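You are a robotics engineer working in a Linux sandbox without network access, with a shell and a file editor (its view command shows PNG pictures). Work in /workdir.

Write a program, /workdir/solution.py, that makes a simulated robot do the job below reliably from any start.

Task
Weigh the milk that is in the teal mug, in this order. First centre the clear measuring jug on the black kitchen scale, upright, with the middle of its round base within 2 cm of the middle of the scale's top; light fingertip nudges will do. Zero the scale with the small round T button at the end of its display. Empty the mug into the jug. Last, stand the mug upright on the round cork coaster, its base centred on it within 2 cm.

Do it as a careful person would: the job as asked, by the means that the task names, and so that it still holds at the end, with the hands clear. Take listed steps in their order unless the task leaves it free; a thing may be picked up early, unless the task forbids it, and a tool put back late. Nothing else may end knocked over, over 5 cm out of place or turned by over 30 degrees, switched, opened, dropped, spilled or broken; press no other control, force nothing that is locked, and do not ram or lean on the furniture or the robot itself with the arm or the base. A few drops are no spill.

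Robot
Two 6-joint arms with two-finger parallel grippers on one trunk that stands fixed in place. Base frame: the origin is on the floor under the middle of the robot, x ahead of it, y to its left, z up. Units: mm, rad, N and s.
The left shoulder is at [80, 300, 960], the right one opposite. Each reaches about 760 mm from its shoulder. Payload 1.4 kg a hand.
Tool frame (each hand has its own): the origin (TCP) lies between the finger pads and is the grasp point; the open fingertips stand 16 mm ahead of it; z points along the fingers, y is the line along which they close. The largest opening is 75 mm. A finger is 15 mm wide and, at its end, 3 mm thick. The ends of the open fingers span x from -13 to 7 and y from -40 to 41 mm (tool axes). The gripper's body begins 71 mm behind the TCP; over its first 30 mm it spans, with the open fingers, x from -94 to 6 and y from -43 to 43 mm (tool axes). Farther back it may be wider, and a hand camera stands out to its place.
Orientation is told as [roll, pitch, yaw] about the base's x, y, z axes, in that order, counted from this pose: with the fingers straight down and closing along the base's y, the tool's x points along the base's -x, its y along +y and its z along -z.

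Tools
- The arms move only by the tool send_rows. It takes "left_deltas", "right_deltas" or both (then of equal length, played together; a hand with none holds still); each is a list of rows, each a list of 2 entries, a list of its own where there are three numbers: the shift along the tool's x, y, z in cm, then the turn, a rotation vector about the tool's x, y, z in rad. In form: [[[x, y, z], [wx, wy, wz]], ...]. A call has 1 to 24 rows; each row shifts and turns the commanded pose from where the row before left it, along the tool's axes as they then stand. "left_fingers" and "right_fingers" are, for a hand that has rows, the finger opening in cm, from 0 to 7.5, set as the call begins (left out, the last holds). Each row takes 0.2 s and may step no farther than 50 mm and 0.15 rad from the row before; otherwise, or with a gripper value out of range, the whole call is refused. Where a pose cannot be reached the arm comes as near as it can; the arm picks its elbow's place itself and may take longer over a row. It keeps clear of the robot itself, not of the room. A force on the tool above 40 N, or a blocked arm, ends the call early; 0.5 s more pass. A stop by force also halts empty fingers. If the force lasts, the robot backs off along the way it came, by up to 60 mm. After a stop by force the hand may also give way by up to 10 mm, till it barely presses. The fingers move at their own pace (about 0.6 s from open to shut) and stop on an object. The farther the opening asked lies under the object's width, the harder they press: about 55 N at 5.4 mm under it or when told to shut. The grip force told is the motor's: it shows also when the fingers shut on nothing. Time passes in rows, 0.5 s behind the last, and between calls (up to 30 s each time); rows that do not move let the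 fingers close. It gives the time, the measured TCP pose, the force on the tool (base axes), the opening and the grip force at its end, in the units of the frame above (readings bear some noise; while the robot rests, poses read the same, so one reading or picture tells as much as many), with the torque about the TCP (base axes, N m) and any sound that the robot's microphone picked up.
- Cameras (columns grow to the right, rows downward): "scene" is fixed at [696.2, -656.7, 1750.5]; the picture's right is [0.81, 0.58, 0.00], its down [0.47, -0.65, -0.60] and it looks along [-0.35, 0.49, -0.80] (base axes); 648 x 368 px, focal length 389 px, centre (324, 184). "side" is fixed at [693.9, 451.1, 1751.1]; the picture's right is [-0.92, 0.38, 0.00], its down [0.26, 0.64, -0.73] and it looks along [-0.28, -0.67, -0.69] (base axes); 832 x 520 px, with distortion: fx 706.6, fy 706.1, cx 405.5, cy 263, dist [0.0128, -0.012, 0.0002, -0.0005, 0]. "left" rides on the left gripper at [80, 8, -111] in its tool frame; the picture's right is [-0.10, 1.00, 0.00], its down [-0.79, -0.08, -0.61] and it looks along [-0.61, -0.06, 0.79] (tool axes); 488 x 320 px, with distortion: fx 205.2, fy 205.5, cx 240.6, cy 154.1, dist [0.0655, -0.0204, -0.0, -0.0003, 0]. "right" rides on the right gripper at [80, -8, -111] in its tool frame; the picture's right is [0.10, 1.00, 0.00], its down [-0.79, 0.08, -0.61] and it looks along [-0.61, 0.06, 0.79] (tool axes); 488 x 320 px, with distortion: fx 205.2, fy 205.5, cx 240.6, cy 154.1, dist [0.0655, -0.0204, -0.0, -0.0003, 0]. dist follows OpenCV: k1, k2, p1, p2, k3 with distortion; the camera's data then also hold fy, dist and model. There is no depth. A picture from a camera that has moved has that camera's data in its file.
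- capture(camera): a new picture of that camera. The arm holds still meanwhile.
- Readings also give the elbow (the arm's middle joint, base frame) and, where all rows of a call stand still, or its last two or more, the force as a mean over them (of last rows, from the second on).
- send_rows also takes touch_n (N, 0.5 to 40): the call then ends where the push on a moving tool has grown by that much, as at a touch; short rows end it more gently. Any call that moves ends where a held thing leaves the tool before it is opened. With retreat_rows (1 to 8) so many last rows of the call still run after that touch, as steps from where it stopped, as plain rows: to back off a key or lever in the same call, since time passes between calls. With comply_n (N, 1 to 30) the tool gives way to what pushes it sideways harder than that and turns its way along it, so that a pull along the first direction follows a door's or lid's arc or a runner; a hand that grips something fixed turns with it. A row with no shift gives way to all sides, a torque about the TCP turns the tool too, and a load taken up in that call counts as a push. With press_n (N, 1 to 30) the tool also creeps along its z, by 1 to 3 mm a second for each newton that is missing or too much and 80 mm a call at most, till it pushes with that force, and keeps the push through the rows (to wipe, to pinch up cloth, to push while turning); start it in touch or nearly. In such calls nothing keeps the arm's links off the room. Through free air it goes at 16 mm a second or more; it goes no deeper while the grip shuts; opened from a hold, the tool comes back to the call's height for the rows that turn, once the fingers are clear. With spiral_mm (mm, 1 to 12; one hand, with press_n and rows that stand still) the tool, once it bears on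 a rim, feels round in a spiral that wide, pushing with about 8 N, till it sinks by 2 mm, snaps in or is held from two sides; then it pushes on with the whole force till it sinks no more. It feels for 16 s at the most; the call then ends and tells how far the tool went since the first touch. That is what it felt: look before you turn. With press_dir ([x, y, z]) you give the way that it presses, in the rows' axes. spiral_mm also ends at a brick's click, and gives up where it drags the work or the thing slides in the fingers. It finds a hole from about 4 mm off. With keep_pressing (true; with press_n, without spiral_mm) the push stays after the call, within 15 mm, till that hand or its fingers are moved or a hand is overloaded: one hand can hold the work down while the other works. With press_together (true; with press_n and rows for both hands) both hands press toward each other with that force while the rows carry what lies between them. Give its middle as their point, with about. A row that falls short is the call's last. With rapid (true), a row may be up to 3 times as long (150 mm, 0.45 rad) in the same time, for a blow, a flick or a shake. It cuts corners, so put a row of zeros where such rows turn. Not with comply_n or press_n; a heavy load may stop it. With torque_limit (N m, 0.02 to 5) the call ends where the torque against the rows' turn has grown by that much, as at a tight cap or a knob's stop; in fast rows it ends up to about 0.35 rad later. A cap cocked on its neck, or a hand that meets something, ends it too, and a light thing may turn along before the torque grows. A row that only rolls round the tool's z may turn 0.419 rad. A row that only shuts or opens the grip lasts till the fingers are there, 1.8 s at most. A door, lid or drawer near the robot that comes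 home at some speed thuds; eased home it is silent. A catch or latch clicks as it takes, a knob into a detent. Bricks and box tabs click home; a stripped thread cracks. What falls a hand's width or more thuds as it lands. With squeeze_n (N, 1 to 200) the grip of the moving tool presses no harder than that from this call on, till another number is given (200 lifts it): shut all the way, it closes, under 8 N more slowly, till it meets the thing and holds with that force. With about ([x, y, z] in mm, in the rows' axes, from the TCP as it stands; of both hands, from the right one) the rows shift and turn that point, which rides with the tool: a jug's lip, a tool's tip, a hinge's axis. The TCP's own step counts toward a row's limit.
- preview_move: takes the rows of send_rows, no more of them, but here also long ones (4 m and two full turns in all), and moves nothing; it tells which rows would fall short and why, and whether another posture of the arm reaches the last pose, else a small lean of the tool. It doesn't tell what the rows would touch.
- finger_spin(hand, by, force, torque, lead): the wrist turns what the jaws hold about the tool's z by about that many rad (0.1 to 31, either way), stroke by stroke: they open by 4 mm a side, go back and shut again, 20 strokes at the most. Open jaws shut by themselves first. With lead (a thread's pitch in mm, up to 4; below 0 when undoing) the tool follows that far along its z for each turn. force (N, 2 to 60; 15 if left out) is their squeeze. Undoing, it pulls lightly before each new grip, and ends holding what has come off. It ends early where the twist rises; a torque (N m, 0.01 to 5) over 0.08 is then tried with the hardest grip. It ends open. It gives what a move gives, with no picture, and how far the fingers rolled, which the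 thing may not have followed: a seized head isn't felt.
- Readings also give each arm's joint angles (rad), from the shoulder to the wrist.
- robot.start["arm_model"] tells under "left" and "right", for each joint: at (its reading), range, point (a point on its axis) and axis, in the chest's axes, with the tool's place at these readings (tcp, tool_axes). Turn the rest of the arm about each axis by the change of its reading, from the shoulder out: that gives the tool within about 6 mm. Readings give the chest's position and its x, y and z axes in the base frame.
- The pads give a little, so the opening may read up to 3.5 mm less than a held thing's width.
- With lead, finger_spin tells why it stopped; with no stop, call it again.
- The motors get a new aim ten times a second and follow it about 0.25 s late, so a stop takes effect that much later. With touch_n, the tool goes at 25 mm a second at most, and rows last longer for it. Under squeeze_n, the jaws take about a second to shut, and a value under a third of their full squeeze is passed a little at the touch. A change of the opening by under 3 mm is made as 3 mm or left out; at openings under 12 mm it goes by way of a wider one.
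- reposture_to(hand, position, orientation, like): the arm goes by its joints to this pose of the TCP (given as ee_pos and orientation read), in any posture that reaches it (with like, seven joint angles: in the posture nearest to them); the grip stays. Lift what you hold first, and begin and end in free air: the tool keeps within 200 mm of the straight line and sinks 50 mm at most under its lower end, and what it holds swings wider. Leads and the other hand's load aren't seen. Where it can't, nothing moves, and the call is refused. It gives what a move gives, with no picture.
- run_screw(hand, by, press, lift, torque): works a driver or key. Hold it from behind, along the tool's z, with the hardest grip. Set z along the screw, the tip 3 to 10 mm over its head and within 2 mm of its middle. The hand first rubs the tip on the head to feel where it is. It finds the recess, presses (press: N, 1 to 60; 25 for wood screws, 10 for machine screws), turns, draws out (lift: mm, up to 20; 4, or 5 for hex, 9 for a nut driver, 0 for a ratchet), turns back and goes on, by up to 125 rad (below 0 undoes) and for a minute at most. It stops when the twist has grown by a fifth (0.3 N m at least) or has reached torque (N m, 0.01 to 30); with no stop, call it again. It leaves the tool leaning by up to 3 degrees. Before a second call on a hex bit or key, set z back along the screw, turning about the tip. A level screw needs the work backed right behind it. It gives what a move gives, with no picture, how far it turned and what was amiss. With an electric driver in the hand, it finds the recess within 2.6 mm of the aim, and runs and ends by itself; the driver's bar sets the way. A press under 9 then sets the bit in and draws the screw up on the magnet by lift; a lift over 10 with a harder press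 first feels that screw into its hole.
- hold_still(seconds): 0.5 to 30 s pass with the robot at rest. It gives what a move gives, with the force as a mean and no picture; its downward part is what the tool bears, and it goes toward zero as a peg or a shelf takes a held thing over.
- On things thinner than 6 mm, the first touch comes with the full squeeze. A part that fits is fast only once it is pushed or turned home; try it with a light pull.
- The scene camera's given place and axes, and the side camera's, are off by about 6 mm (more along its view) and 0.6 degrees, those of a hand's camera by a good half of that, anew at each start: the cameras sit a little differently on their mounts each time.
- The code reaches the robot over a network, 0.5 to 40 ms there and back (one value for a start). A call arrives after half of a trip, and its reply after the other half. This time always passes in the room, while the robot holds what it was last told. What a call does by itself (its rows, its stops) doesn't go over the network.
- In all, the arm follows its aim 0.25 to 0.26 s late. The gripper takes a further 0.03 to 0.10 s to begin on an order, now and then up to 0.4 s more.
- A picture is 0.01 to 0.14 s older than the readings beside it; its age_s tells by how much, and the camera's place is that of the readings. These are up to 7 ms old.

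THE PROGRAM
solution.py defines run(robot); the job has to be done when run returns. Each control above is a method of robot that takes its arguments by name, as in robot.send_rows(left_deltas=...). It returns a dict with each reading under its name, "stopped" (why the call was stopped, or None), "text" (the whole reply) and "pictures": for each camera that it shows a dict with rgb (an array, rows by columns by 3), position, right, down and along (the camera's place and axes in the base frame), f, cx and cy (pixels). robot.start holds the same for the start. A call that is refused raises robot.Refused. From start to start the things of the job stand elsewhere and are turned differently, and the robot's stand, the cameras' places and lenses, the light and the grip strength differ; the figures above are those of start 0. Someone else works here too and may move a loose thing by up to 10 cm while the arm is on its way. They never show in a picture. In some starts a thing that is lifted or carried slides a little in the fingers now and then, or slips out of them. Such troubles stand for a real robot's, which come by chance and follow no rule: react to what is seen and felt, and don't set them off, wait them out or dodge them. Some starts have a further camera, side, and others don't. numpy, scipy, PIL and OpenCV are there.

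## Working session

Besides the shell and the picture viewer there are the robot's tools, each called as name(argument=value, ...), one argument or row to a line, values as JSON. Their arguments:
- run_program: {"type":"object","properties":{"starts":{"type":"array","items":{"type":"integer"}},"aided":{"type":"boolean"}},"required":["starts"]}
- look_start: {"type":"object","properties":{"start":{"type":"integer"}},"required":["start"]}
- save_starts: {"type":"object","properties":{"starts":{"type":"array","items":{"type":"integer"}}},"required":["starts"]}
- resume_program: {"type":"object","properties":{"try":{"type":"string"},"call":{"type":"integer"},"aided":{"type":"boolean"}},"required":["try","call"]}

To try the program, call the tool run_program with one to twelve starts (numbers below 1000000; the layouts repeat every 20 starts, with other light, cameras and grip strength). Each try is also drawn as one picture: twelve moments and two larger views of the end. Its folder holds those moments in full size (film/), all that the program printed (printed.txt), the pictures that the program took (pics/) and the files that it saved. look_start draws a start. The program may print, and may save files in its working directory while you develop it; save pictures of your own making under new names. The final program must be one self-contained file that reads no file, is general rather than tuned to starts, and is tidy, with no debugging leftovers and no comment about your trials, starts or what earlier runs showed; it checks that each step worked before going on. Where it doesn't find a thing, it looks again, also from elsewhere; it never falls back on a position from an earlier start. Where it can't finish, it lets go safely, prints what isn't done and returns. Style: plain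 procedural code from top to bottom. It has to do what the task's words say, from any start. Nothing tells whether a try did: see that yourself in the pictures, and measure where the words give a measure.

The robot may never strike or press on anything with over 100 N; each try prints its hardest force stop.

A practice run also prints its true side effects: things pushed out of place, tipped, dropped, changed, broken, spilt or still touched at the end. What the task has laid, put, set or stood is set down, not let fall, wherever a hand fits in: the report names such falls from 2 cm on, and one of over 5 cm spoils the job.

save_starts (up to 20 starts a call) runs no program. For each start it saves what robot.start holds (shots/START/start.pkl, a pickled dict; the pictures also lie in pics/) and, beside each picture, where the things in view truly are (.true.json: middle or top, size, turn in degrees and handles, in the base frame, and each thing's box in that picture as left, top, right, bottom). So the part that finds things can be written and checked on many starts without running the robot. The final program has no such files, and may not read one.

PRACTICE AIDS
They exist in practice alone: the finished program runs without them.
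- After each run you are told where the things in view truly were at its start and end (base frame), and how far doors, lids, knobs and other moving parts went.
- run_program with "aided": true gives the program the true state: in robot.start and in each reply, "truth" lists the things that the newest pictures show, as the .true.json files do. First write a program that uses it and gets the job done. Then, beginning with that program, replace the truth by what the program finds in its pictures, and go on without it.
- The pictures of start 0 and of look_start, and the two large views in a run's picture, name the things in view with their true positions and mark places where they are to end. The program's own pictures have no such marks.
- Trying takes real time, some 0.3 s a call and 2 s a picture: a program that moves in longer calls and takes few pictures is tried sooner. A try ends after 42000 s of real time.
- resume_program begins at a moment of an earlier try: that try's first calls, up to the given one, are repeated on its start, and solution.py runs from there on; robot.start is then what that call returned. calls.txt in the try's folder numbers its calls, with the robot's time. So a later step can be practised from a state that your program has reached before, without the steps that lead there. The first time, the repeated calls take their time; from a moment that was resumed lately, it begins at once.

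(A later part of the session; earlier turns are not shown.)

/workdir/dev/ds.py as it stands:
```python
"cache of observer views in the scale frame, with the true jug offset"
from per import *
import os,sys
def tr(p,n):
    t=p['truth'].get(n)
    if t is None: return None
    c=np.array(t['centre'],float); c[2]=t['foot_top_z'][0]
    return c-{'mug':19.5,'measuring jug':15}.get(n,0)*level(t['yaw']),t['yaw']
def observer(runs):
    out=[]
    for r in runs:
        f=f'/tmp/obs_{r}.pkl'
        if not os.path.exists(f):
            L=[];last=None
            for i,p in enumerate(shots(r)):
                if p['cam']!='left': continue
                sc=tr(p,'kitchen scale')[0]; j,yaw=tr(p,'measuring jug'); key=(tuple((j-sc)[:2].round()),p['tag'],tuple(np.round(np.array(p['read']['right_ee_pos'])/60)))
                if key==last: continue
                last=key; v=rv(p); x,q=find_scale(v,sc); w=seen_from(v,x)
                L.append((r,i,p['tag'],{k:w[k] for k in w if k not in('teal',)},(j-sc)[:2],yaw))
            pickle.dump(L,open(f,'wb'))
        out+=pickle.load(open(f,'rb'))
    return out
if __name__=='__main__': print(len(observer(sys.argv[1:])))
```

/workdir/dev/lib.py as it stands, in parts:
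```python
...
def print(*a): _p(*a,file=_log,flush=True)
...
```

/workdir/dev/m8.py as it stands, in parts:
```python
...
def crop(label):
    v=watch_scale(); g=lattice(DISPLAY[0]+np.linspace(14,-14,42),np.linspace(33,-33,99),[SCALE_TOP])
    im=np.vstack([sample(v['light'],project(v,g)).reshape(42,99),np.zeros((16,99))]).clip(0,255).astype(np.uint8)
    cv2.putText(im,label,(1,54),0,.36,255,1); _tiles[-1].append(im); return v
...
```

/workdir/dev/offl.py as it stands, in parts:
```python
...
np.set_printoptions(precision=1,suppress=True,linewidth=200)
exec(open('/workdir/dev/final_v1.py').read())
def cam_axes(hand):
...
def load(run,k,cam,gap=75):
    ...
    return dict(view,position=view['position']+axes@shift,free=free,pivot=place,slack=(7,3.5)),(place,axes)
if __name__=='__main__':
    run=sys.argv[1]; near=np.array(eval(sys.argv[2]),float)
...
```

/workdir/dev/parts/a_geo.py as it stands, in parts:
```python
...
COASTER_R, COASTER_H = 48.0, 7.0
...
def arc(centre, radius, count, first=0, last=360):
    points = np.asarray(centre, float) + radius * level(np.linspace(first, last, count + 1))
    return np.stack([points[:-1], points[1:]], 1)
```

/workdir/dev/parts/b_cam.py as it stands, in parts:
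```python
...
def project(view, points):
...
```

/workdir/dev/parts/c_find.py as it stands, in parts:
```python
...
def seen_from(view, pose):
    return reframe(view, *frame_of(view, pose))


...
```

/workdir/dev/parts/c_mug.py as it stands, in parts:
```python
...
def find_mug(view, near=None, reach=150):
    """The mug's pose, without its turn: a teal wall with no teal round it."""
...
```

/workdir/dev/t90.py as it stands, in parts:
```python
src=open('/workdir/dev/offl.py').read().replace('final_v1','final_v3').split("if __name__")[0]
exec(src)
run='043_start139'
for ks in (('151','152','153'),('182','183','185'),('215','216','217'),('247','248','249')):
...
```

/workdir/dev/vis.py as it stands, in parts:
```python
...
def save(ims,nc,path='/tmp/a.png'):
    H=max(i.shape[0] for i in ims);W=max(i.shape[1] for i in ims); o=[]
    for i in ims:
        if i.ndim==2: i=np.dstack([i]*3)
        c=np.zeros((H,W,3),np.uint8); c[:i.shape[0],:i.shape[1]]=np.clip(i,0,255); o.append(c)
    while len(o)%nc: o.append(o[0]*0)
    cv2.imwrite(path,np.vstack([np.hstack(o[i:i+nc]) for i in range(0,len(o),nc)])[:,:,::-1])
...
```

```bash
cd /workdir/dev; cat parts/b_cam.py; sed -n 1,140p parts/c_find.py
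```

```text
# ---------------------------------------------------------------- pictures

def project(view, points):
    local = (points - view["position"]) @ view["axes"].T
    depth = np.maximum(local[..., 2], 1.0)
    x, y = local[..., 0] / depth, local[..., 1] / depth
    k1, k2, p1, p2, k3 = view["dist"]
    r = np.minimum(x * x + y * y, 3.0)
    gain = 1 + r * (k1 + r * (k2 + r * k3))
    u = x * gain + 2 * p1 * x * y + p2 * (r + 2 * x * x)
    v = y * gain + 2 * p2 * x * y + p1 * (r + 2 * y * y)
    return np.stack([u, v], -1) * view["focal"] + view["centre"]


def sample(image, pixels):
    """The image's values at these pixels; zero outside it."""
    flat = np.clip(pixels, -9, 9999).astype(np.float32).reshape(-1, 2)
    rows = np.pad(flat, ((0, -len(flat) % 1024), (0, 0))).reshape(-1, 1024, 2)
    values = cv2.remap(image, rows, None, cv2.INTER_LINEAR).reshape((-1,) + image.shape[2:])
    return values[:len(flat)].reshape(pixels.shape[:-1] + image.shape[2:])


def make_view(picture):
    """A picture with its lens model and the colour measures that the finders use."""
    rgb = cv2.GaussianBlur(np.asarray(picture["rgb"], np.float32), (0, 0), 0.7)
    rgb *= 130 / np.percentile(rgb, 65)
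    red, green, blue = rgb.transpose(2, 0, 1)
    wood = (red - blue) / (red + blue + 20)
    return {
        "position": np.array(picture["position"], float),
        "axes": np.array([picture["right"], picture["down"], picture["along"]], float),
        "focal": np.array([picture["f"], picture.get("fy", picture["f"])], float),
        "centre": np.array([picture["cx"], picture["cy"]], float),
        "dist": np.array(picture.get("dist", np.zeros(5)), float),
        "colour": rgb,
        "light": rgb.mean(2),
        "wood": wood,
        "woodiness": np.percentile(wood, 80),
        "teal": np.clip((np.minimum(green, 1.5 * blue) - red) / (green + red + 16) / 0.08 - 0.6, 0, 1),
        "free": np.ones(red.shape, np.float32),
    }


def colour_step(view, spots, reach):
    """The change of colour across these pixels, and whether the hand leaves both sides in sight."""
    clear = np.minimum(sample(view["free"], spots + reach), sample(view["free"], spots - reach)) > 0.9
    return sample(view["colour"], spots + reach) - sample(view["colour"], spots - reach), clear


def step_size(step, tint):
    """How much of a colour step goes the way of the tint; with no tint, any change counts."""
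    return np.sqrt((step ** 2).mean(-1)) if tint is None else np.maximum((step * tint).sum(-1), 0)


def piece_frames(view, pieces):
    """Each piece's middle in the picture, its extent, and the unit normal toward its right side."""
    ends = project(view, pieces)
    along = ends[..., 1, :] - ends[..., 0, :]
    return ends.mean(-2), along, along[..., ::-1] * [-1, 1] / (np.linalg.norm(along, axis=-1, keepdims=True) + 1e-6)


def edge_votes(view, pieces, tint, contrast, half=1.5):
    """From 0 to 1, how well each piece lies on an edge with more of the tint on its right."""
    middle, _, normal = piece_frames(view, pieces)
    step, clear = colour_step(view, middle, half * normal)
    size = step_size(step, tint)
    return clear * size / (size + contrast)


def lattice(*ranges):
    return np.stack(np.meshgrid(*ranges, indexing="ij"), -1).reshape(-1, len(ranges))


def fit_edges(view, outline, guess, prior, spread, tint, contrast, reaches):
    """Refines the parameters of outline(parameters) until it lies on the picture's edges.

    Returns them, and for each piece whether it found an edge.
    """
    x, spread = np.array(guess, float), np.array(spread, float)
    tint = None if tint is None else np.reshape(tint, (-1, 1, 3))
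    for reach in reaches:
        offsets = np.arange(-2 * reach, 2 * reach + 0.1, 0.5)
        middle, along, normal = piece_frames(view, outline(x))
        spots = middle[:, None] + offsets[:, None] * normal[:, None]
        step, clear = colour_step(view, spots + np.multiply.outer([-0.33, 0, 0.33], along[:, None]), normal[:, None])
        size = step_size(step.mean(0), tint) * clear[1]
        peaks = (size >= np.roll(size, 1, 1)) & (size >= np.roll(size, -1, 1))
        strength = peaks * size ** 2 / (size ** 2 + contrast ** 2)
        nudged = [project(view, outline(x + 0.01 * d)).mean(1) for d in np.diag(spread)]
        slope = np.stack([((m - middle) * normal).sum(1) / 0.01 for m in nudged], 1)
        move = np.zeros(len(x))
        for width in np.geomspace(reach, max(0.8, reach / 4), 8):
            weight = strength * np.exp(-0.5 * ((offsets - (slope @ move)[:, None]) / width) ** 2)
            total = weight.sum(1)
            trust = total / (total + 0.25) / max(1.0, width)
            target = weight @ offsets / (total + 1e-9)
            move = np.linalg.solve((slope.T * trust) @ slope + np.eye(len(x)),
                                   slope.T @ (trust * target) + (prior - x) / spread)
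        x = x + move * spread
    return x, total > 0.3


def finger_outline(gap):
    """Both fingers' silhouettes in the tool frame, as the hand's camera sees them."""
    pieces = []
    for side in (1, -1):
        edge = np.array(FINGER) + [0, gap / 2, 0]
        pieces.append(segments((edge * [1, side, 1])[::side], 3.5))
    return np.vstack(pieces)


def gripper_mask(view, gap):
    """Zero for the pixels that the hand itself covers; the view is in the tool frame."""
    free = np.ones_like(view["free"])
    solids = [[[x, y, z] for x in (-94, 12) for y in (-62, 62) for z in (-100, -69)]]
    for side in (1, -1):
        finger = np.array(FINGER[2:] + [[-94, 0, -71], [7, 23, -68], [7, 0, -68]]) + [0, gap / 2, 0]
        solids.append(finger * [1, side, 1])
    for solid in solids:
        edges = np.vstack([np.linspace(a, b, 6) for a in np.array(solid, float) for b in np.array(solid, float)])
        hull = cv2.convexHull(np.clip(project(view, edges), -2000, 2000).astype(np.int32))
        cv2.fillConvexPoly(free, hull, 0)
    return cv2.erode(free, np.ones((5, 5)))


def reframe(view, origin, axes):
    """The same view, told in the frame that has this origin and these axes."""
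    return dict(view, position=(view["position"] - origin) @ axes, axes=view["axes"] @ axes)


def mount_error(view, gap):
    """Where the camera truly sits, from where it sees the fingers; the view is in the tool frame."""
    fingers = finger_outline(gap)
    shifts = lattice(*[np.arange(-10, 10.1, 1.25)] * 3)
    votes = edge_votes(view, fingers - shifts[:, None, None], -WARM, 40, 2).mean(1)
    guess = shifts[np.argmax(votes - 0.0003 * (shifts ** 2).sum(1))]
    shift, found = fit_edges(view, lambda x: fingers - x, guess, np.zeros(3), [4, 4, 4], -WARM, 25, (3, 2))
    return shift, found.mean()


# ---------------------------------------------------------------- finding things
# A pose is [x, y, yaw, height error, tilt about x, tilt about y]. The last three stand for the
# error in the camera's own pose, which turns about view["pivot"].

def placed(view, pose, points):
    """Points of a thing with this pose, or with each of many poses, where the view's camera data put them."""
    pose = np.asarray(pose, float)
    tilt = rotation(np.radians(pose[..., [4, 5, 5]]) * [1, 1, 0]).swapaxes(-1, -2)
    turn = rotation(np.radians(pose[..., 2:3]) * UP).swapaxes(-1, -2)
    origin = pose[..., None, [0, 1, 3]] + UP * COUNTER - view["pivot"]
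    moved = (np.reshape(points, (-1, 3)) @ turn + origin) @ tilt + view["pivot"]
    return moved.reshape(pose.shape[:-1] + np.shape(points))


def frame_of(view, pose):
    """The origin and axes of a thing with this pose."""
    return placed(view, pose, np.zeros(3)), rotation(np.radians([pose[4], pose[5], 0])) @ about_z(pose[2])


def seen_from(view, pose):
    return reframe(view, *frame_of(view, pose))


def fit_pose(view, pieces, guess, tint, contrast, reaches, shift=40, turn=0.01):
    """Refines a pose until these pieces of the thing's outline lie on edges."""
    height, tilt = view["slack"]
    return fit_edges(view, lambda pose: placed(view, pose, pieces), guess, np.r_[guess[:3], 0, 0, 0],
                     [shift, shift, turn, height, tilt, tilt], tint, contrast, reaches)


def climb(view, score, guess, shift, turn, start=1.0):
    """The pose near this guess that scores best, by drawing ever closer samples round the best ones."""
    spread = np.array([shift, shift, turn, view["slack"][0], view["slack"][1], view["slack"][1]])
    draw, centre, scatter = np.random.default_rng(0), np.zeros(6), np.diag([1, 1, 1, start, start ** 2, start ** 2])
    for _ in range(10):
        tries = draw.multivariate_normal(centre, scatter, 400)
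        merit = score(guess + tries * spread) - 0.005 * ((tries + guess / spread)[:, 3:] ** 2).sum(1)
        best = tries[np.argsort(-merit)[:40]]
        centre, scatter = best.mean(0), 1.4 * np.cov(best.T)
    return guess + centre * spread, merit.max()


def search_area(near, reach, step):
    """Grid lines over the counter: round a place, or over all that the arms can reach."""
    if near is None:
        return np.arange(320.0, 830, step), np.arange(-680.0, 420, step)
    return [c + np.arange(-reach, reach + 1.0, step) for c in near[:2]]


def peaks_of(places, votes, count, apart):
    """The best places that lie well apart from one another."""
    votes, best = votes.copy(), []
    for _ in range(count):
        best.append(places[np.argmax(votes)])
        votes[np.linalg.norm((places - best[-1])[:, :3], axis=1) < apart] = -9
    return best


def box_outline(centre, half, corner, step):
    """A rounded rectangle on the scale's top, anticlockwise."""
    middles = np.array([(1, 1), (-1, 1), (-1, -1), (1, -1)]) * (np.array(half) - corner) + centre
    corners = [np.r_[middle, SCALE_TOP] + corner * level(90 * i + a) for i, middle in enumerate(middles)
               for a in ((0, 30, 60, 90) if corner else (0,))]
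    return segments(corners, step, closed=True)


def scale_outline(camera):
    """The edges of the scale and of its display as seen from this point, and the tint outside each."""
    plate, display = box_outline((0, 0), SCALE_HALF, SCALE_CORNER, 9), box_outline(DISPLAY, DISPLAY_HALF, 0, 4.5)
    outward = np.cross(plate[:, 1] - plate[:, 0], UP)
    plate[((camera - plate[:, 0]) * outward).sum(1) > 0, :, 2] -= SCALE_SLAB
    return np.vstack([plate, display]), np.array([WOOD] * len(plate) + [-LIGHT] * len(display))


def scale_votes(view, poses, detail=2):
    """For a scale with each of these poses: dark and grey within it, wood round it, a bright display, sharp edges."""
    def mean_on(image, centre, half, corner, margins, step):
        points = np.vstack([box_outline(centre, np.add(half, m), corner, step).mean(1) for m in margins])
        return sample(image * view["free"], project(view, placed(view, poses, points))).mean(1)

    def edges_on(pieces, tint, half):
        return edge_votes(view, placed(view, poses, pieces), tint, 30, half).mean(1)

    bright = np.clip(np.log((view["light"] + 20) / 125), -0.6, 0.6)
    wood = np.clip(view["wood"] / view["woodiness"] / 0.25 - 2, -1, 1) / 2
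    counter = wood + 0.4 * np.minimum(bright, 0)
    votes = (mean_on(counter, (0, 0), SCALE_HALF, SCALE_CORNER, (7, 16), 40)
             - mean_on(counter, (0, 0), SCALE_HALF, SCALE_CORNER, (-5, -14, -45), 40))
    if detail:
        votes += 0.7 * (mean_on(bright - np.maximum(wood, 0), DISPLAY, DISPLAY_HALF, 0, (-2, -5), 12)
                        - mean_on(bright, DISPLAY, DISPLAY_HALF, 0, (3, 7), 12))
        votes += edges_on(box_outline((0, 0), SCALE_HALF, SCALE_CORNER, 25), None, 2.5)
    if detail > 1:
        sides = box_outline(DISPLAY, DISPLAY_HALF, 0, 99)
        display = np.vstack([segments(side, np.linalg.norm(side[1] - side[0]) / 4) for side in sides])
        button = arc(BUTTON - UP, BUTTON_R, 8)
        votes = 0.4 * votes + 0.8 * edges_on(display, -LIGHT, 1.5) + 0.4 * edges_on(button, None, 1.5)
    return votes


def find_scale(view, near=None):
    """The scale's pose, a grey plate on wood with a bright display at one end, and how well it fits."""
    tilts = np.unique(np.round(view["slack"][1] * np.array([-1.0, 0, 1])))
    poses = lattice(*search_area(near, 120, 15), np.arange(-90.0, 90, 15), [0.0], [0.0], tilts)
    rough = [climb(view, lambda tries: scale_votes(view, tries, 1), guess + [0, 0, flip, 0, 0, 0], 12, 8)
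             for guess in peaks_of(poses, scale_votes(view, poses, 0), 4, 40) for flip in (0, 180)]
    best = [pose for pose, _ in sorted(rough, key=lambda c: -c[1])[:2]]
    best += [climb(view, lambda tries: scale_votes(view, tries), pose, 7, 2, 0.4)[0] for pose in best]
    return max((fit_scale(view, pose) for pose in best), key=lambda fit: fit[1])


def fit_scale(view, guess):
    pieces, tints = scale_outline(seen_from(view, guess)["position"])
    pose, found = fit_pose(view, pieces, guess, tints, 12, (3, 2), turn=10)
    support = (found[tints[:, 0] > 0].mean() + found[tints[:, 0] < 0].mean()) / 2
    return pose, (support + scale_votes(view, pose[None])[0] / 1.6) / 2


def writing(number):
    """A rough, blurred picture of a number with its unit as the display centres them, at 1 mm a pixel."""
    ink, widths = np.zeros((21, 55), np.float32), [7 if sign == "-" else 11.4 for sign in number + "g"]
    middles = np.cumsum(widths) - np.divide(widths, 2) + 7.6 * (np.arange(len(widths)) == len(number))
    for sign, x in zip(number + "g", middles + 27 - (sum(widths) + 8.6) / 2):
        y, axes = {"-": (9, (2, 0)), "g": (11, (4, 6))}.get(sign, (7, (4, 7)))
        cv2.ellipse(ink, (round(x), y), axes, 0, 0, 360, 1, 2)
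    return cv2.GaussianBlur(ink, (0, 0), 2)


def shows_zero(view):
    """Whether the display reads zero: one digit with no minus before it. None if it cannot be read."""
    spots = lattice(np.arange(10, -11, -1), np.arange(27, -28, -1), [SCALE_TOP])
    shading = np.linalg.qr(np.c_[spots, spots[:, :2] ** 2])[0]

    def pattern(values):
        values = values - shading @ (values @ shading)
        return values / (np.linalg.norm(values) + 1e-6)

    seen = [pattern(-sample(view["light"], project(view, spots + shift)))
            for shift in lattice(DISPLAY[0] + np.arange(-2, 3), [-1, 0, 1], [0])]
```

```bash
cd /workdir/dev; cat > t91.py <<'E'
src=open('/workdir/dev/offl.py').read().replace('final_v1','final_v3').split("if __name__")[0]
exec(src)
run='043_start139'
tiles=[]
for k,c in (('152','side'),('153','scene'),('183','side'),('185','scene')):
    w,_=load(run,k,c); p,s,te=find_mug(w,np.array([560,-435.]),45); own=seen_from(w,p); print(c,w['position'])
    px=project(own,np.array([0,0,30.])); R=60 if c=='side' else 36
    im=Image.open(f'/workdir/runs/{run}/pics/{k}_{c}.png').convert('RGB')
    x0,y0=int(px[0]-R),int(px[1]-R); z=380/(2*R)
    t=np.array(im.crop((x0,y0,x0+2*R,y0+2*R)).resize((380,380),Image.BICUBIC)); t2=t.copy()
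    for cen,col in (((19.5,-21,-1),(255,0,255)),((-4.5,1.5,-1) if k<'180' else (-22.5,24,-1),(0,255,255))):
        for q in project(own,arc(np.array(cen),COASTER_R-1,40)[:,0]): cv2.circle(t2,tuple(((q-[x0,y0]+.5)*z).astype(int)),1,col,-1)
    tiles.append(np.vstack([t,t2]))
Image.fromarray(np.hstack(tiles)).save('/tmp/m.png')
E
python t91.py
```

```text
side [1414.1 -706.  2279.2]
scene [ 795.2 -609.8 1746.1]
side [1414.1 -706.  2279.2]
scene [ 795.2 -609.8 1746.1]
```

View /tmp/m.png

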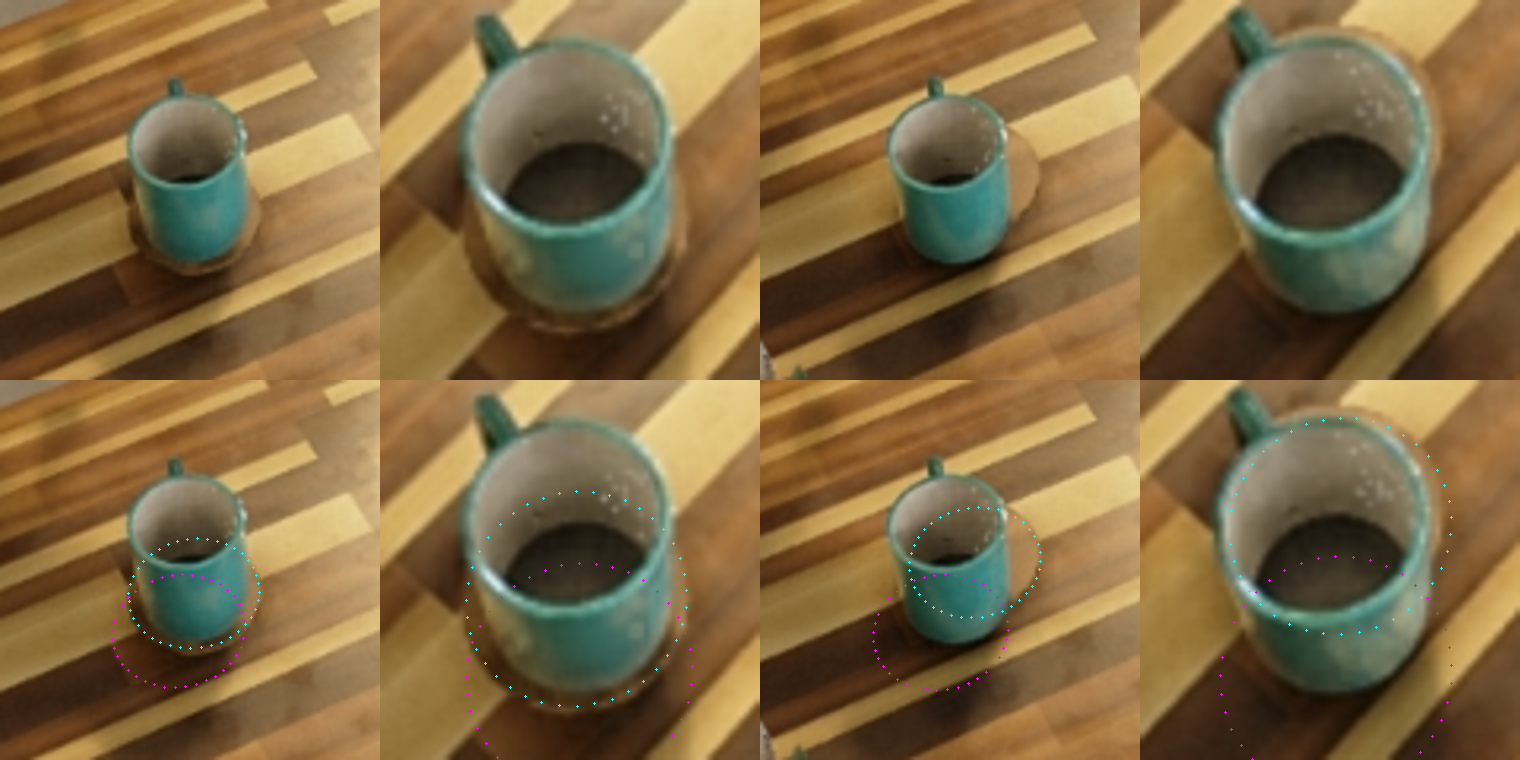

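```bash
cd /workdir/dev; grep -l coaster_under *.py; cat per.py | head -40; ls ../runs | wc -l; ls ../runs/*/shots.pkl | tr '\n' ' '; grep -n "def dev_\|def tag\|def true\|shots" -r parts/*.py *.py | grep -v "^t[0-9]\|^final" | head -30
```

```text
final_v1.py
final_v2.py
final_v3.py
t55.py
t58.py
t67.py
t90.py
import glob
for _f in sorted(glob.glob('/workdir/dev/parts/[a-f]_*.py')): exec(compile(open(_f).read(),_f,'exec'))
import pickle
from vis import save, start, rpy2R
np.set_printoptions(precision=1,suppress=True,linewidth=190)
def shots(run): return pickle.load(open(f'/workdir/runs/{run}/shots.pkl','rb'))
def draw(im,view,pieces,col=(0,255,0),k=1,ok=None):
    e=project(view,pieces)
    for i,(a,b) in enumerate(e):
        m=((a+b)/2+.5)*k-.5
        if abs(m).max()<5000: cv2.circle(im,tuple(int(v*8) for v in m),8,col if ok is None or ok[i] else (255,0,255),-1,cv2.LINE_AA,3)
def big(p,k=2,g=0.75): return cv2.resize((255*(p['rgb']/255.)**g).astype(np.uint8),None,fx=k,fy=k,interpolation=cv2.INTER_CUBIC)
def toolpose(p):
    h=p['cam']; return np.array(p['read'][h+'_ee_pos'],float),rpy2R(p['read'][h+'_orientation']),p['read'][h+'_finger_gap']
_cal={}
def hv(p,key=None):
    "calibrated view of a recorded picture"
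    v=make_view(p)
    if p.get('cam') in('left','right'):
        P,R,g=toolpose(p); t=reframe(v,P,R); k=(key,p['cam'])
        if k not in _cal or key is None: _cal[k]=mount_error(t,g)[0]
        t['position']=t['position']+_cal[k]; t['free']=gripper_mask(t,g)
        v.update(position=v['position']+R@_cal[k],free=t['free'],pivot=P,slack=(7,3.5))
    else: v.update(pivot=v['position'],slack=(1,0.02))
    return v
def rv(p):
    "view of a shot recorded by devlog"
    v=make_view(p)
    if p['cam'] not in HANDS: return dict(v,pivot=v['position'],slack=(1,.02))
    P,R,g=toolpose(p); t=reframe(v,P,R); sh=p['mount'][p['cam']][0]
    if p['mount'][p['cam']][1]==0 and g>70: sh=mount_error(t,g)[0]
    return dict(v,position=v['position']+R@sh,free=gripper_mask(dict(t,position=t['position']+sh),g),pivot=P,slack=SLACK)
SLACK=(7,3.5)
def tcp_err(p,v,x):
    c=p['truth']['kitchen scale']['centre']; P=toolpose(p)[0]; O,A=frame_of(v,x); return ((P-O)@A+[c[0],c[1],920]-P).round()
def log(*a): pass
def tag(*a): pass
def dev_seen(*a): pass
131
../runs/004_start14/shots.pkl ../runs/005_start14/shots.pkl ../runs/006_start0/shots.pkl ../runs/006_start1/shots.pkl ../runs/006_start10/shots.pkl ../runs/006_start11/shots.pkl ../runs/006_start15/shots.pkl ../runs/006_start19/shots.pkl ../runs/006_start2/shots.pkl ../runs/006_start3/shots.pkl ../runs/006_start5/shots.pkl ../runs/006_start6/shots.pkl ../runs/006_start7/shots.pkl ../runs/006_start8/shots.pkl ../runs/007_start6/shots.pkl ../runs/008_start6/shots.pkl ../runs/009_start0/shots.pkl ../runs/010_start0/shots.pkl ../runs/011_start10/shots.pkl ../runs/011_start15/shots.pkl ../runs/011_start6/shots.pkl ../runs/011_start8/shots.pkl ../runs/012_start1/shots.pkl ../runs/012_start12/shots.pkl ../runs/012_start23/shots.pkl ../runs/012_start26/shots.pkl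 ../runs/012_start30/shots.pkl ../runs/012_start35/shots.pkl ../runs/014_start1/shots.pkl ../runs/014_start12/shots.pkl ../runs/014_start13/shots.pkl ../runs/014_start26/shots.pkl ../runs/014_start30/shots.pkl ../runs/014_start4/shots.pkl ../runs/014_start9/shots.pkl ../runs/015_start42/shots.pkl ../runs/015_start45/shots.pkl ../runs/015_start47/shots.pkl ../runs/015_start50/shots.pkl ../runs/015_start51/shots.pkl ../runs/015_start54/shots.pkl ../runs/016_start42/shots.pkl ../runs/017_start42/shots.pkl ../runs/017_start50/shots.pkl ../runs/017_start54/shots.pkl ../runs/017_start56/shots.pkl ../runs/017_start57/shots.pkl ../runs/017_start58/shots.pkl ../runs/018_start60/shots.pkl ../runs/018_start62/shots.pkl ../runs/018_start63/shots.pkl ../runs/018_start66/shots.pkl ../runs/018_start68/shots.pkl ../runs/018_start73/shots.pkl ../runs/018_start75/shots.pkl ../runs/018_start79/shots.pkl ../runs/021_start66/shots.pkl ../runs/022_start68/shots.pkl ../runs/023_start63/shots.pkl ../runs/024_start62/shots.pkl ../runs/024_start63/shots.pkl ../runs/024_start66/shots.pkl ../runs/024_start70/shots.pkl ../runs/024_start71/shots.pkl ../runs/024_start77/shots.pkl ../runs/026_start106/shots.pkl ../runs/026_start107/shots.pkl ../runs/031_start107/shots.pkl ../runs/036_start105/shots.pkl ../runs/036_start106/shots.pkl ../runs/036_start107/shots.pkl ../runs/036_start62/shots.pkl ../runs/039_start104/shots.pkl ../runs/039_start122/shots.pkl ../runs/041_start106/shots.pkl ../runs/041_start122/shots.pkl ../runs/042_start106/shots.pkl ../runs/042_start122/shots.pkl devlog.py:4:_dev={'truth':{},'shots':[],'tag':'','n':0}
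devlog.py:7:def tag(t):
devlog.py:11:def dev_restore(robot,run,n):
devlog.py:13:def dev_reply(control,arguments,reply):
devlog.py:19:        _dev['shots'].append(p); _pk.dump(_dev['shots'],open('shots.pkl','wb')); log('   shot',len(_dev['shots'])-1,cam)
devlog.py:22:def dev_move(h,way):
devlog.py:25:def true(n):
devlog.py:31:def dev_begin(robot):
devlog.py:33:def dev_seen(name,origin,pose,score):
devlog.py:36:def dev_jug():
devlog.py:39:def dev_lip(lip):
devlog.py:43:def dev_press(push): pass
ds.py:15:            for i,p in enumerate(shots(r)):
lib.py:9:    S.clear(); S.update(robot=robot,last=dict(robot.start),cmd={},shots=[],truth={})
lib.py:54:    S['shots'].append(p); pickle.dump(S['shots'],open('shots.pkl','wb'))
m8.py:6:def dev_press(push):
per.py:6:def shots(run): return pickle.load(open(f'/workdir/runs/{run}/shots.pkl','rb'))
per.py:37:def tag(*a): pass
per.py:38:def dev_seen(*a): pass
show.py:3:sh=pickle.load(open(run+'/shots.pkl','rb'))
show2.py:4:    run,sel=a.split(':'); sh=pickle.load(open(f'/workdir/runs/{run}/shots.pkl','rb'))
vis.py:5:    return pickle.load(open(sorted(glob.glob(f'/workdir/runs/{run}*'))[-1]+'/shots.pkl','rb'))
vis.py:7:    d=pickle.load(open(f'/workdir/shots/{s}/start.pkl','rb')); T={}
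vis.py:8:    for f in glob.glob(f'/workdir/shots/{s}/pics/*.true.json'):
```

```bash
cd /workdir/dev; cat parts/d_move.py; cat parts/a_geo.py
```

```text
# ---------------------------------------------------------------- the arms
# A hand's pose is (place, axes): the TCP and the tool's axes as columns, in the base frame.

def act(control, **arguments):
    reply = getattr(state["robot"], control)(**arguments)
    state["reading"].update(reply)
    dev_reply(control, arguments, reply)  #DEV
    return reply


def tool(hand):
    reading = state["reading"]
    axes = Rotation.from_euler("xyz", reading[hand + "_orientation"]).as_matrix() @ FINGERS_DOWN
    return np.array(reading[hand + "_ee_pos"], float), axes


def gap_of(hand):
    return state["reading"][hand + "_finger_gap"]


def arm_model(start, hand):
    """The six joints that move, with the tool's pose at their readings."""
    model, joints = start["arm_model"][hand], [0, 1, 3, 4, 5, 6]
    chest = np.array(start["chest position"])
    axis = np.array(model["axis"], float)[joints]
    return {"at": np.array(model["at"])[joints], "range": np.array(model["range"])[joints].T,
            "point": np.array(model["point"])[joints] + chest, "axis": axis / np.linalg.norm(axis, axis=1)[:, None],
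            "tcp": np.array(model["tcp"]) + chest, "axes": rotation(rotation_vector(np.array(model["tool_axes"]).T))}


def joint_room(hand, poses):
    """The least room (rad) that the joints have to their limits along these poses; below 0 if one is out of reach."""
    model, angles, room = state["arm"][hand], np.array([0, 0.5, 1.4, 0.3, 1.57, 0]), 9.0
    low, high = model["range"]
    for place, axes in poses:
        for _ in range(40):
            turn, shift, points, directions = np.eye(3), np.zeros(3), [], []
            turns = rotation(model["axis"] * (angles - model["at"])[:, None])
            for point, axis, own in zip(model["point"], model["axis"], turns):
                points.append(turn @ point + shift)
                directions.append(turn @ axis)
                turn, shift = turn @ own, points[-1] - turn @ own @ point
            tcp = turn @ model["tcp"] + shift
            error = np.r_[place - tcp, 200 * rotation_vector(axes @ (turn @ model["axes"]).T)]
            if np.linalg.norm(error) < 0.5:
                break
            slope = np.vstack([np.cross(directions, tcp - points).T, 200 * np.transpose(directions)])
            change = np.linalg.solve(slope.T @ slope + 25 * np.eye(6), slope.T @ error)
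            angles = np.clip(angles + change * min(1, 0.4 / np.abs(change).max()), low, high)
        else:
            return -1.0
        room = min(room, (angles - low).min(), (high - angles).min(), angles[2] - 0.25)
    return room


def forearm_end(hand, pose):
    """The level way in which the arm points at this pose, and the vector from the shoulder to the forearm's end."""
    knuckle = pose[0] + pose[1] @ KNUCKLE - state["arm"][hand]["point"][0]
    plane = np.array([level(azimuth(knuckle)), UP])
    link = plane @ pose[1][:, 2]
    return plane[0], (plane @ knuckle - WRIST_LINK * link / np.linalg.norm(link) - SHOULDER_OFFSET) @ plane


def within_reach(hand, pose):
    """The pose, drawn in where it would stretch the arm: an elbow that has gone straight does not bend again."""
    span = forearm_end(hand, pose)[1]
    return shifted(pose, span * min(0, LONGEST_SPAN / np.linalg.norm(span) - 1))


def shifted(pose, shift):
    return pose[0] + shift, pose[1]


def between(start, way, step, turn):
    """Poses from the start through the way, at most step mm and turn rad apart."""
    (place, axes), poses = start, []
    for goal, goal_axes in way:
        twist = rotation_vector(axes.T @ goal_axes)
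        count = int(max(np.linalg.norm(goal - place) / step, np.linalg.norm(twist) / turn)) + 1
        poses += [(place + (goal - place) * s, axes @ rotation(twist * s)) for s in np.arange(1, count + 1) / count]
        place, axes = goal, goal_axes
    return poses


def move(hand, way, step=35, turn=0.13, fingers=None):
    """Commands these poses in turn; returns whether all were within reach.

    A mug that is being carried goes slowly, and never much higher before its hold is checked again.
    """
    carrying = hand == "right" and state["carrying"]
    options = {} if fingers is None else {hand + "_fingers": fingers / 10}
    poses = between(state["command"][hand], way, min(step, 12) if carrying else step, turn)
    poses = [within_reach(hand, pose) for pose in poses]
    while poses:
        rises = np.array([place[2] for place, _ in poses]) - state["command"][hand][0][2]
        count = min(24, len(poses), *np.flatnonzero(carrying & (rises > 15)) + 1)
        rows = [[((b - a) @ axes / 10).tolist(), rotation_vector(axes.T @ next_axes).tolist()]
                for (a, axes), (b, next_axes) in zip([state["command"][hand]] + poses, poses[:count])]
        reply = act("send_rows", **{hand + "_deltas": rows}, **options)
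        dev_move(hand, way)  #DEV
        state["heard"] += str(reply.get("heard", ""))
        state["command"][hand], poses = poses[count - 1], poses[count:]
        if reply["stopped"] or any("out of reach" in key for key in reply):
            state["command"][hand] = led([tool(hand)], 0.8 * sag_of(hand))[0]
            if reply["stopped"]:
                raise Stopped(f"the {hand} arm was stopped: {reply['stopped']}")
            return False
        if carrying and rises[count - 1] > 5:
            check_hold()
    return True


def sag_of(hand):
    return state["sag"] if hand == "right" and state["held"] else np.zeros(6)


def led(way, sag):
    """The commands that bring a sagging arm to these poses.

    The sag is a shift of the wrist and a turn about it, told from the fingers' azimuth and in mm at the TCP.
    """
    poses = []
    for place, axes in way:
        turned = rotation(about_z(azimuth(axes[:, 2])) @ sag[3:] / WRIST) @ axes
        poses.append((place + sag[:3] + WRIST * (turned - axes)[:, 2], turned))
    return poses


def go(hand, way, within=3.0, tries=4, **options):
    """Moves along the way, then makes up for what the soft joints leave to go; a load's sag is kept in mind."""
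    goal, goal_axes = way[-1]
    sag = sag_of(hand)
    limit = 55 if sag.any() else 12
    for _ in range(tries):
        reached, way = move(hand, led(way, sag), **options), way[-1:]
        place, axes = tool(hand)
        skew = WRIST * rotation_vector(goal_axes @ axes.T) @ about_z(azimuth(goal_axes[:, 2]))
        log("      miss", goal - place, skew, "sag", sag) if limit > 12 else 0  #DEV
        if max(np.linalg.norm(goal - place), 0.6 * np.linalg.norm(skew)) < within:
            break
        if reached:
            sag[:] = np.clip(sag + np.r_[goal - place - WRIST * (goal_axes - axes)[:, 2], skew], -limit, limit)
    if np.linalg.norm(goal - place) > 50:
        raise Stopped(f"the {hand} hand has not come to its goal")


def grip(hand, opening, squeeze=200):
    """Sets the fingers and waits for them; returns the opening that they came to."""
    still = [[[0, 0, 0], [0, 0, 0]]] * 2
    act("send_rows", **{hand + "_deltas": still, hand + "_fingers": opening / 10}, squeeze_n=squeeze)
    dev_move(hand, [tool(hand)])  #DEV
    return gap_of(hand)


def fingertip_pose(thing, point, az, pitch, roll=0):
    """The hand's pose with the fingertips at this point, counted from a thing's origin along the level axes."""
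    axes = thing["tilt"] @ aim(az, pitch, roll)
    return thing["origin"] + thing["tilt"] @ point - axes @ TIP, axes


def hand_points(gap):
    """Points on the fingers, the gripper's body, the camera and the wrist, in the tool frame."""
    roots = [7, 0, -70], [7, 23, -70], [-94, 0, -70]
    finger = np.vstack([np.linspace(TIP, root, 7) for root in roots]) + [0, gap / 2, 0]
    return np.vstack([finger, finger * [1, -1, 1],
                      lattice(np.linspace(-94, 8, 5), np.linspace(-52, 52, 5), [-101, -71]),
                      lattice([62, 98], [-24, 0, 24], [-129, -93]),
                      lattice([-85, -44, -5], [-38, 0, 38], [-260, -200, -140])])


def mug_points():
    """Points on the mug and its handle, in its own frame."""
    wall = np.vstack([arc(UP * z, MUG_R, 14)[:, 0] for z in np.linspace(0, MUG_H, 5)])
    return np.vstack([wall, MUG_HANDLE[:, :1] * [1.07, 0, 0] + MUG_HANDLE[:, 1:] * UP])


def clearance(hand, poses, gap, ignore=()):
    """The least distance between the hand, with what it holds, and the counter and the things known to be on it."""
    own = hand_points(gap)
    if hand == "left":
        ignore = [*ignore, "left hand"]
    elif state["held"]:
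        own = np.vstack([own, mug_points() @ state["held"][1].T + state["held"][0]])
    points = np.vstack([own @ axes.T + place for place, axes in poses])
    things, beyond = state["things"], []
    for name, part, side, reach, radius, height in POSTS:
        if name in things and (part or name) not in ignore and (not part or things[name]["yaw"] is not None):
            local = points - things[name]["origin"] - (reach * level(things[name]["yaw"] + side) if part else 0)
            beyond.append((np.hypot(local[:, 0], local[:, 1]) - radius, local[:, 2] - height))
    if "counter" not in ignore:
        beyond.append((-np.inf, points[:, 2] - COUNTER))
    if "scale" in things and "scale" not in ignore:
        local = (points - things["scale"]["origin"]) @ about_z(things["scale"]["yaw"])
        beyond.append(((np.abs(local[:, :2]) - SCALE_HALF).max(1), local[:, 2] - SCALE_TOP))
    return min(np.where((aside > 0) & (above > 0), np.hypot(aside, above), np.maximum(aside, above)).min()
               for aside, above in beyond)


def possible(hand, poses, gap, margin=12, ignore=()):
    return clearance(hand, poses, gap, ignore) > margin and joint_room(hand, led(poses, sag_of(hand))) > 0.06


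def travel(hand, goal, gap=None, within=8.0, step=35):
    """Takes the hand to a pose through free air: straight if that is clear, else drawn back and over the things."""
    start, width = tool(hand), max(gap or 0, gap_of(hand))
    margin = min(25, clearance(hand, [start, goal], width) - 2)
    shoulder = state["arm"][hand]["point"][0]
    for back, up in ((0, 0), (0, 40), (60, 0), (60, 30), (60, 70), (130, 0), (130, 40), (130, 110)):
        detour = [shifted(pose, up * UP - back * level(azimuth(pose[0] - shoulder))) for pose in (start, goal)]
        way = detour + [goal] if back or up else [goal]
        if (clearance(hand, between(start, way, 15, 0.1), width) > margin
                and joint_room(hand, led(between(start, way, 90, 0.5), sag_of(hand))) > 0.02):
            log("   travel", back, up)  #DEV
            return go(hand, way, within, step=step, fingers=gap)
    raise Failed(f"there is no free way for the {hand} hand")


def look(camera):
    """A new view from this camera. A hand's camera is placed by where it sees the open fingers."""
    view = make_view(act("capture", camera=camera)["pictures"][camera])
    if camera not in HANDS:
        return dict(view, pivot=view["position"], slack=(1, 0.02))
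    place, axes = tool(camera)
    own = reframe(view, place, axes)
    if gap_of(camera) > 70:
        state["mount"][camera] = max(state["mount"][camera], mount_error(own, gap_of(camera)), key=lambda fit: fit[1])
    shift = state["mount"][camera][0]
    free = gripper_mask(dict(own, position=own["position"] + shift), gap_of(camera))
    return dict(view, position=view["position"] + axes @ shift, free=free, pivot=place, slack=(7, 3.5))
"""Weighs the milk: centres the jug on the scale, zeroes it, empties the mug, and stands the mug on the coaster.

The right hand does the work, while the left hand's camera watches the scale and the jug.
"""
import cv2
import numpy as np
from scipy.spatial.transform import Rotation

# Sizes in mm. Each thing's own frame has its origin on the surface that it stands on.
COUNTER = 920.0
SCALE_HALF, SCALE_TOP, SCALE_CORNER, SCALE_SLAB = (110.0, 85.0), 18.0, 17.0, 5.0
DISPLAY, DISPLAY_HALF = (-88.0, 0.0), (12.5, 30.5)
BUTTON, BUTTON_R = np.array([-86.0, -55.0, 21.0]), 8.5
JUG_BASE_R, JUG_RIM_R, JUG_H = 47.5, 58.2, 145.0
JUG_HANDLE = np.array([[61, 133], [78, 133], [91, 127], [95.5, 113], [95, 50], [93.5, 32]], float)
MUG_R, MUG_H = 39.0, 95.0
MUG_HANDLE = np.array([[41, 80], [55, 80], [65, 76], [70.5, 65], [70.5, 43], [67, 32], [59, 26], [41, 20.5]], float)
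COASTER_R, COASTER_H = 48.0, 7.0
# Upright cylinders that the hands keep clear of: the thing, its part, the part's bearing from the
# handle and its distance from the middle, then the radius and the height.
POSTS = [("jug", None, 0, 0, 63, JUG_H), ("jug", "jug handle", 0, 87, 14, 138), ("jug", "spout", 180, 58, 14, JUG_H),
         ("mug", None, 0, 0, 42, MUG_H), ("mug", "mug handle", 0, 63, 14, 85), ("left hand", None, 0, 0, 95, 400)]
TIP = np.array([4.0, 0.0, 16.0])  # the fingertips in the tool frame
FINGER = [[-59, 4, -39], [-11.6, -1, 1.2], [3.4, 0, 15], [5.4, 2.7, 14.3],
          [7.4, 6.4, -15.8], [7.4, 14, -34], [7.4, 22, -54]]  # a finger's outline, from its inner face
WRIST = 200.0  # from the wrist to the TCP
KNUCKLE, WRIST_LINK = np.array([-44.0, 0.0, -166.3]), 74.0  # where the last two axes meet, and on to the forearm
SHOULDER_OFFSET = np.array([20.0, 40.9])  # out and up, from the first joint to the second
LONGEST_SPAN = 513.0  # of upper arm and forearm, with the elbow still a little bent
FINGERS_DOWN = np.diag([-1.0, 1.0, -1.0])
HANDS = {"left": 1, "right": -1}
GRASP_PITCH = 30
# Pouring: the mug's tilt, and how far its lip is then before the jug's middle and above its rim.
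POUR = [(30, 36, 115), (45, 12, 88), (60, 0, 67), (75, -5, 49), (90, -5, 36), (107, -5, 34)]
UP = np.array([0.0, 0.0, 1.0])

# Weights of red, green and blue that tell one surface from another.
LIGHT, WARM, WOOD, TEAL, HAZE = np.array([[1, 1, 1], [4.5, 0, -1.5], [6, 0, -6.6], [-3, 3, 0], [-0.75, 0, 3]]) / 3

state = {}  # what is known of the robot and the things; see begin()


class Failed(Exception):
    """A step that cannot be done."""


class Stopped(Failed):
    """A move that the robot ended early."""


# ---------------------------------------------------------------- geometry

def rotation(vector):
    return Rotation.from_rotvec(np.asarray(vector, float)).as_matrix()


def rotation_vector(matrix):
    return Rotation.from_matrix(matrix).as_rotvec()


def about_z(degrees):
    return rotation(UP * np.radians(degrees))


def level(degrees):
    """The level unit vector(s) at this azimuth."""
    a = np.radians(degrees)
    return np.stack([np.cos(a), np.sin(a), 0 * a], -1)


def azimuth(vector):
    return np.degrees(np.arctan2(vector[..., 1], vector[..., 0]))


def wrap(degrees):
    return (degrees + 180) % 360 - 180


def aim(az, pitch, roll=0):
    """Tool axes for fingers that point along az, pitch degrees below level."""
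    return about_z(az) @ rotation([0, np.radians(pitch - 90), 0]) @ FINGERS_DOWN @ about_z(roll)


def segments(corners, step, closed=False):
    """Cuts a polyline into short pieces, as an array of pairs of ends."""
    corners = np.asarray(corners, float)
    if closed:
        corners = np.vstack([corners, corners[:1]])
    pieces = []
    for a, b in zip(corners, corners[1:]):
        points = np.linspace(a, b, max(1, round(np.linalg.norm(b - a) / step)) + 1)
        pieces.append(np.stack([points[:-1], points[1:]], 1))
    return np.vstack(pieces)


def arc(centre, radius, count, first=0, last=360):
    points = np.asarray(centre, float) + radius * level(np.linspace(first, last, count + 1))
    return np.stack([points[:-1], points[1:]], 1)
```

```bash
cd /workdir/dev; cat t55.py; echo ------; cat t58.py; echo -----; cat t67.py; cat devlog.py; cat ../runs/043_start139/pics/151_right.json; ls ../runs | sed 's/_start.*//' | uniq -c | tr '\n' ' '
```

```text
from ds import *
for run in '010_start0 011_start8 012_start23 012_start35 012_start12 012_start1 012_start26'.split():
    S=shots(run); I=[i for i,p in enumerate(S) if p['cam']=='right' and p['read']['right_finger_gap']>45 and p['tag'] in('take mug','stand','turn mug')]
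    for i in I[:3]+I[-1:]:
        p=S[i]; v=rv(p); m=tr(p,'mug'); c=tr(p,'coaster')[0]
        pose,sup,teal=find_mug(v,m[0]); s,q=coaster_under(seen_from(v,pose))
        if np.linalg.norm(c-m[0])<60: print(run[2:],i,'true',(c-m[0]).round(),'got',s,round(q,2))
        else: print('  bare %.2f'%q,end='')
print()
# look from above the rim
for run,i in(('012_start26',18),('012_start12',23),('012_start30',18),('012_start12',19)):
    p=shots(run)[i]; v=rv(p); m=tr(p,'mug')[0]; o=[]
    for d in([0,0],[8,8],[30,0],[-30,0],[0,30],[0,-30],[70,0],[-70,0],[0,70]):
        pose,sup,teal=find_mug(v,m[:2]+d,7); o.append('%d/%.2f/%.2f'%(np.linalg.norm(frame_of(v,pose)[0][:2]-m[:2]-d),sup,teal))
    print(run,i,*o)
------
from ds import *
import re
for r in sorted(os.listdir('/workdir/runs')):
    if not r[:3] in('010','011','012','014') or not os.path.exists(f'/workdir/runs/{r}/log.txt'): continue
    L=open(f'/workdir/runs/{r}/log.txt').read().splitlines(); S=shots(r); st=False; seq=[]
    for i,l in enumerate(L):
        if l.startswith('##'): st='stand' in l; seq=[]
        if st and 'see coaster' in l and 'shot' in L[i-1] and 'right' in L[i-1]:
            seq.append((int(L[i-1].split()[1]),np.array(re.findall(r'\[(.*?)\]',l)[0].split(),float)))
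        if st and l.strip().startswith('over') and len(seq)>=2:
            (a,pa),(b,pb)=seq[-2:]
            o,A=frame_of(rv(S[a]),pa); v=rv(S[b]); t=tr(S[b],'coaster')[0]
            off,votes=coaster_under(reframe(v,o+A@(UP*COASTER_H),A))
            riv=[coaster_under(reframe(v,o+A@(UP*COASTER_H+d),A)) for d in 75*level(np.arange(0,360,60.))]
            ob=frame_of(v,pb)[0]
            print(r,a,b,'first',o-t,'second',ob-t,'under',off,round(votes,2),'absent',[round(float(q),2) for x,q in riv if np.linalg.norm(x[:2])<20])
-----
from ds import *
import per,re
per.log=print
for run in ('021_start66','022_start68','023_start63'):
    S=shots(run); m=tr(S[-1],'mug')[0]; c=tr(S[-1],'coaster')[0]
    V=[seen_from(rv(p),find_mug(rv(p),m,40)[0]) for p in S[:3]]
    for use in ((0,1,2),(0,1),(0,2)):
        o,v=coaster_under([V[i] for i in use]); print(run,use,(o-(c-m))[:2],v.round(2))
# exec'd into the development build only
import pickle as _pk, os as _os
np.set_printoptions(precision=1,suppress=True,linewidth=200)
_dev={'truth':{},'shots':[],'tag':'','n':0}
def log(*a):
    with open('log.txt','a') as f: print(*[round(float(x),2) if isinstance(x,(float,np.floating)) else x for x in a],file=f)
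def tag(t):
    _dev['tag']=t; log('##',t,'call',_dev['n'])
    strip=lambda x:{k:strip(v) for k,v in x.items() if k not in('view','robot','pictures')} if isinstance(x,dict) else x
    _pk.dump(strip(state),open('state%d.pkl'%_dev['n'],'wb'))
def dev_restore(robot,run,n):
    state.update(_pk.load(open('/workdir/runs/%s/state%d.pkl'%(run,n),'rb'))); state['robot']=robot; _dev['n']=n; dev_begin(robot)
def dev_reply(control,arguments,reply):
    _dev['n']+=1
    for t in reply.get('truth') or []: _dev['truth'][t['name']]=t
    if control=='capture':
        cam=arguments['camera']; p=dict(reply['pictures'][cam])
        p.update(tag=_dev['tag'],cam=cam,read={k:v for k,v in state['reading'].items() if k.startswith(('left_','right_','clock'))},truth=dict(_dev['truth']),mount=dict(state['mount']))
        _dev['shots'].append(p); _pk.dump(_dev['shots'],open('shots.pkl','wb')); log('   shot',len(_dev['shots'])-1,cam)
    x=[(k,reply[k]) for k in reply if 'out of reach' in k or 'sound' in k or 'hear' in k]
    if reply.get('stopped') or x: log('   !!',reply.get('stopped'),x)
def dev_move(h,way):
    p,R=tool(h); r=state['reading']
    log('  %3d %5.1f %s'%(_dev['n'],r['clock'],h[0]),p,'e',p-way[-1][0],np.degrees(rotation_vector(R@way[-1][1].T)),'F',r[h+'_contact_force'],'g',r[h+'_finger_gap'],r[h+'_grip_force'])
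def true(n):
    t=_dev['truth'].get(n)
    if t is None: return None
    c=np.array(t['centre'],float); c[2]=t['foot_top_z'][0]
    c-={'mug':19.5,'measuring jug':15}.get(n,0)*level(t['yaw'])
    return c,t['yaw'],t['tilt']
def dev_begin(robot):
    for t in robot.start.get('truth') or []: _dev['truth'][t['name']]=t
def dev_seen(name,origin,pose,score):
    t=true({'scale':'kitchen scale'}.get(name,name))
    log('   see',name,pose,score,'-true',t and origin-t[0])
def dev_jug():
    a,b=true('measuring jug'),true('kitchen scale')
    return a and b and ((a[0]-b[0])[:2],a[1],a[2])
def dev_lip(lip):
    o,A=held_mug(); L=o+A@(MUG_R*level(180+lip)+MUG_H*UP); t=_dev['truth'].get('mug'); j=true('measuring jug')
    if t and j:
        e=t['centre']-(o+A@[19.5,0,47.5]); log('      true lip',L+e-j[0]-JUG_H*UP,'tilt',t['tilt'],'true-believed',e,'jug true-believed',j[0]-state['things']['jug']['origin'])
def dev_press(push): pass
{"position": [301.2, -365.0, 1067.9], "right": [0.2092, 0.9744, -0.0824], "down": [0.0902, 0.0646, 0.9939], "along": [0.9737, -0.2155, -0.0744], "f": 205.2, "cx": 240.6, "cy": 154.1, "fy": 205.5, "dist": [0.0655, -0.0204, -0.0, -0.0003, 0], "model": "radial", "age_s": 0.045}      1 003       1 004       1 005      12 006       1 007       1 008       1 009       1 010       4 011       6 012       1 013       7 014       6 015       1 016       6 017       8 018       1 019       1 020       1 021       1 022       1 023       6 024      10 025       2 026       1 027       1 028       1 029       1 030       1 031       1 032       1 033       1 034       1 035       4 036      10 037      10 038       2 039       1 040       2 041       2 042      10 043 
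```

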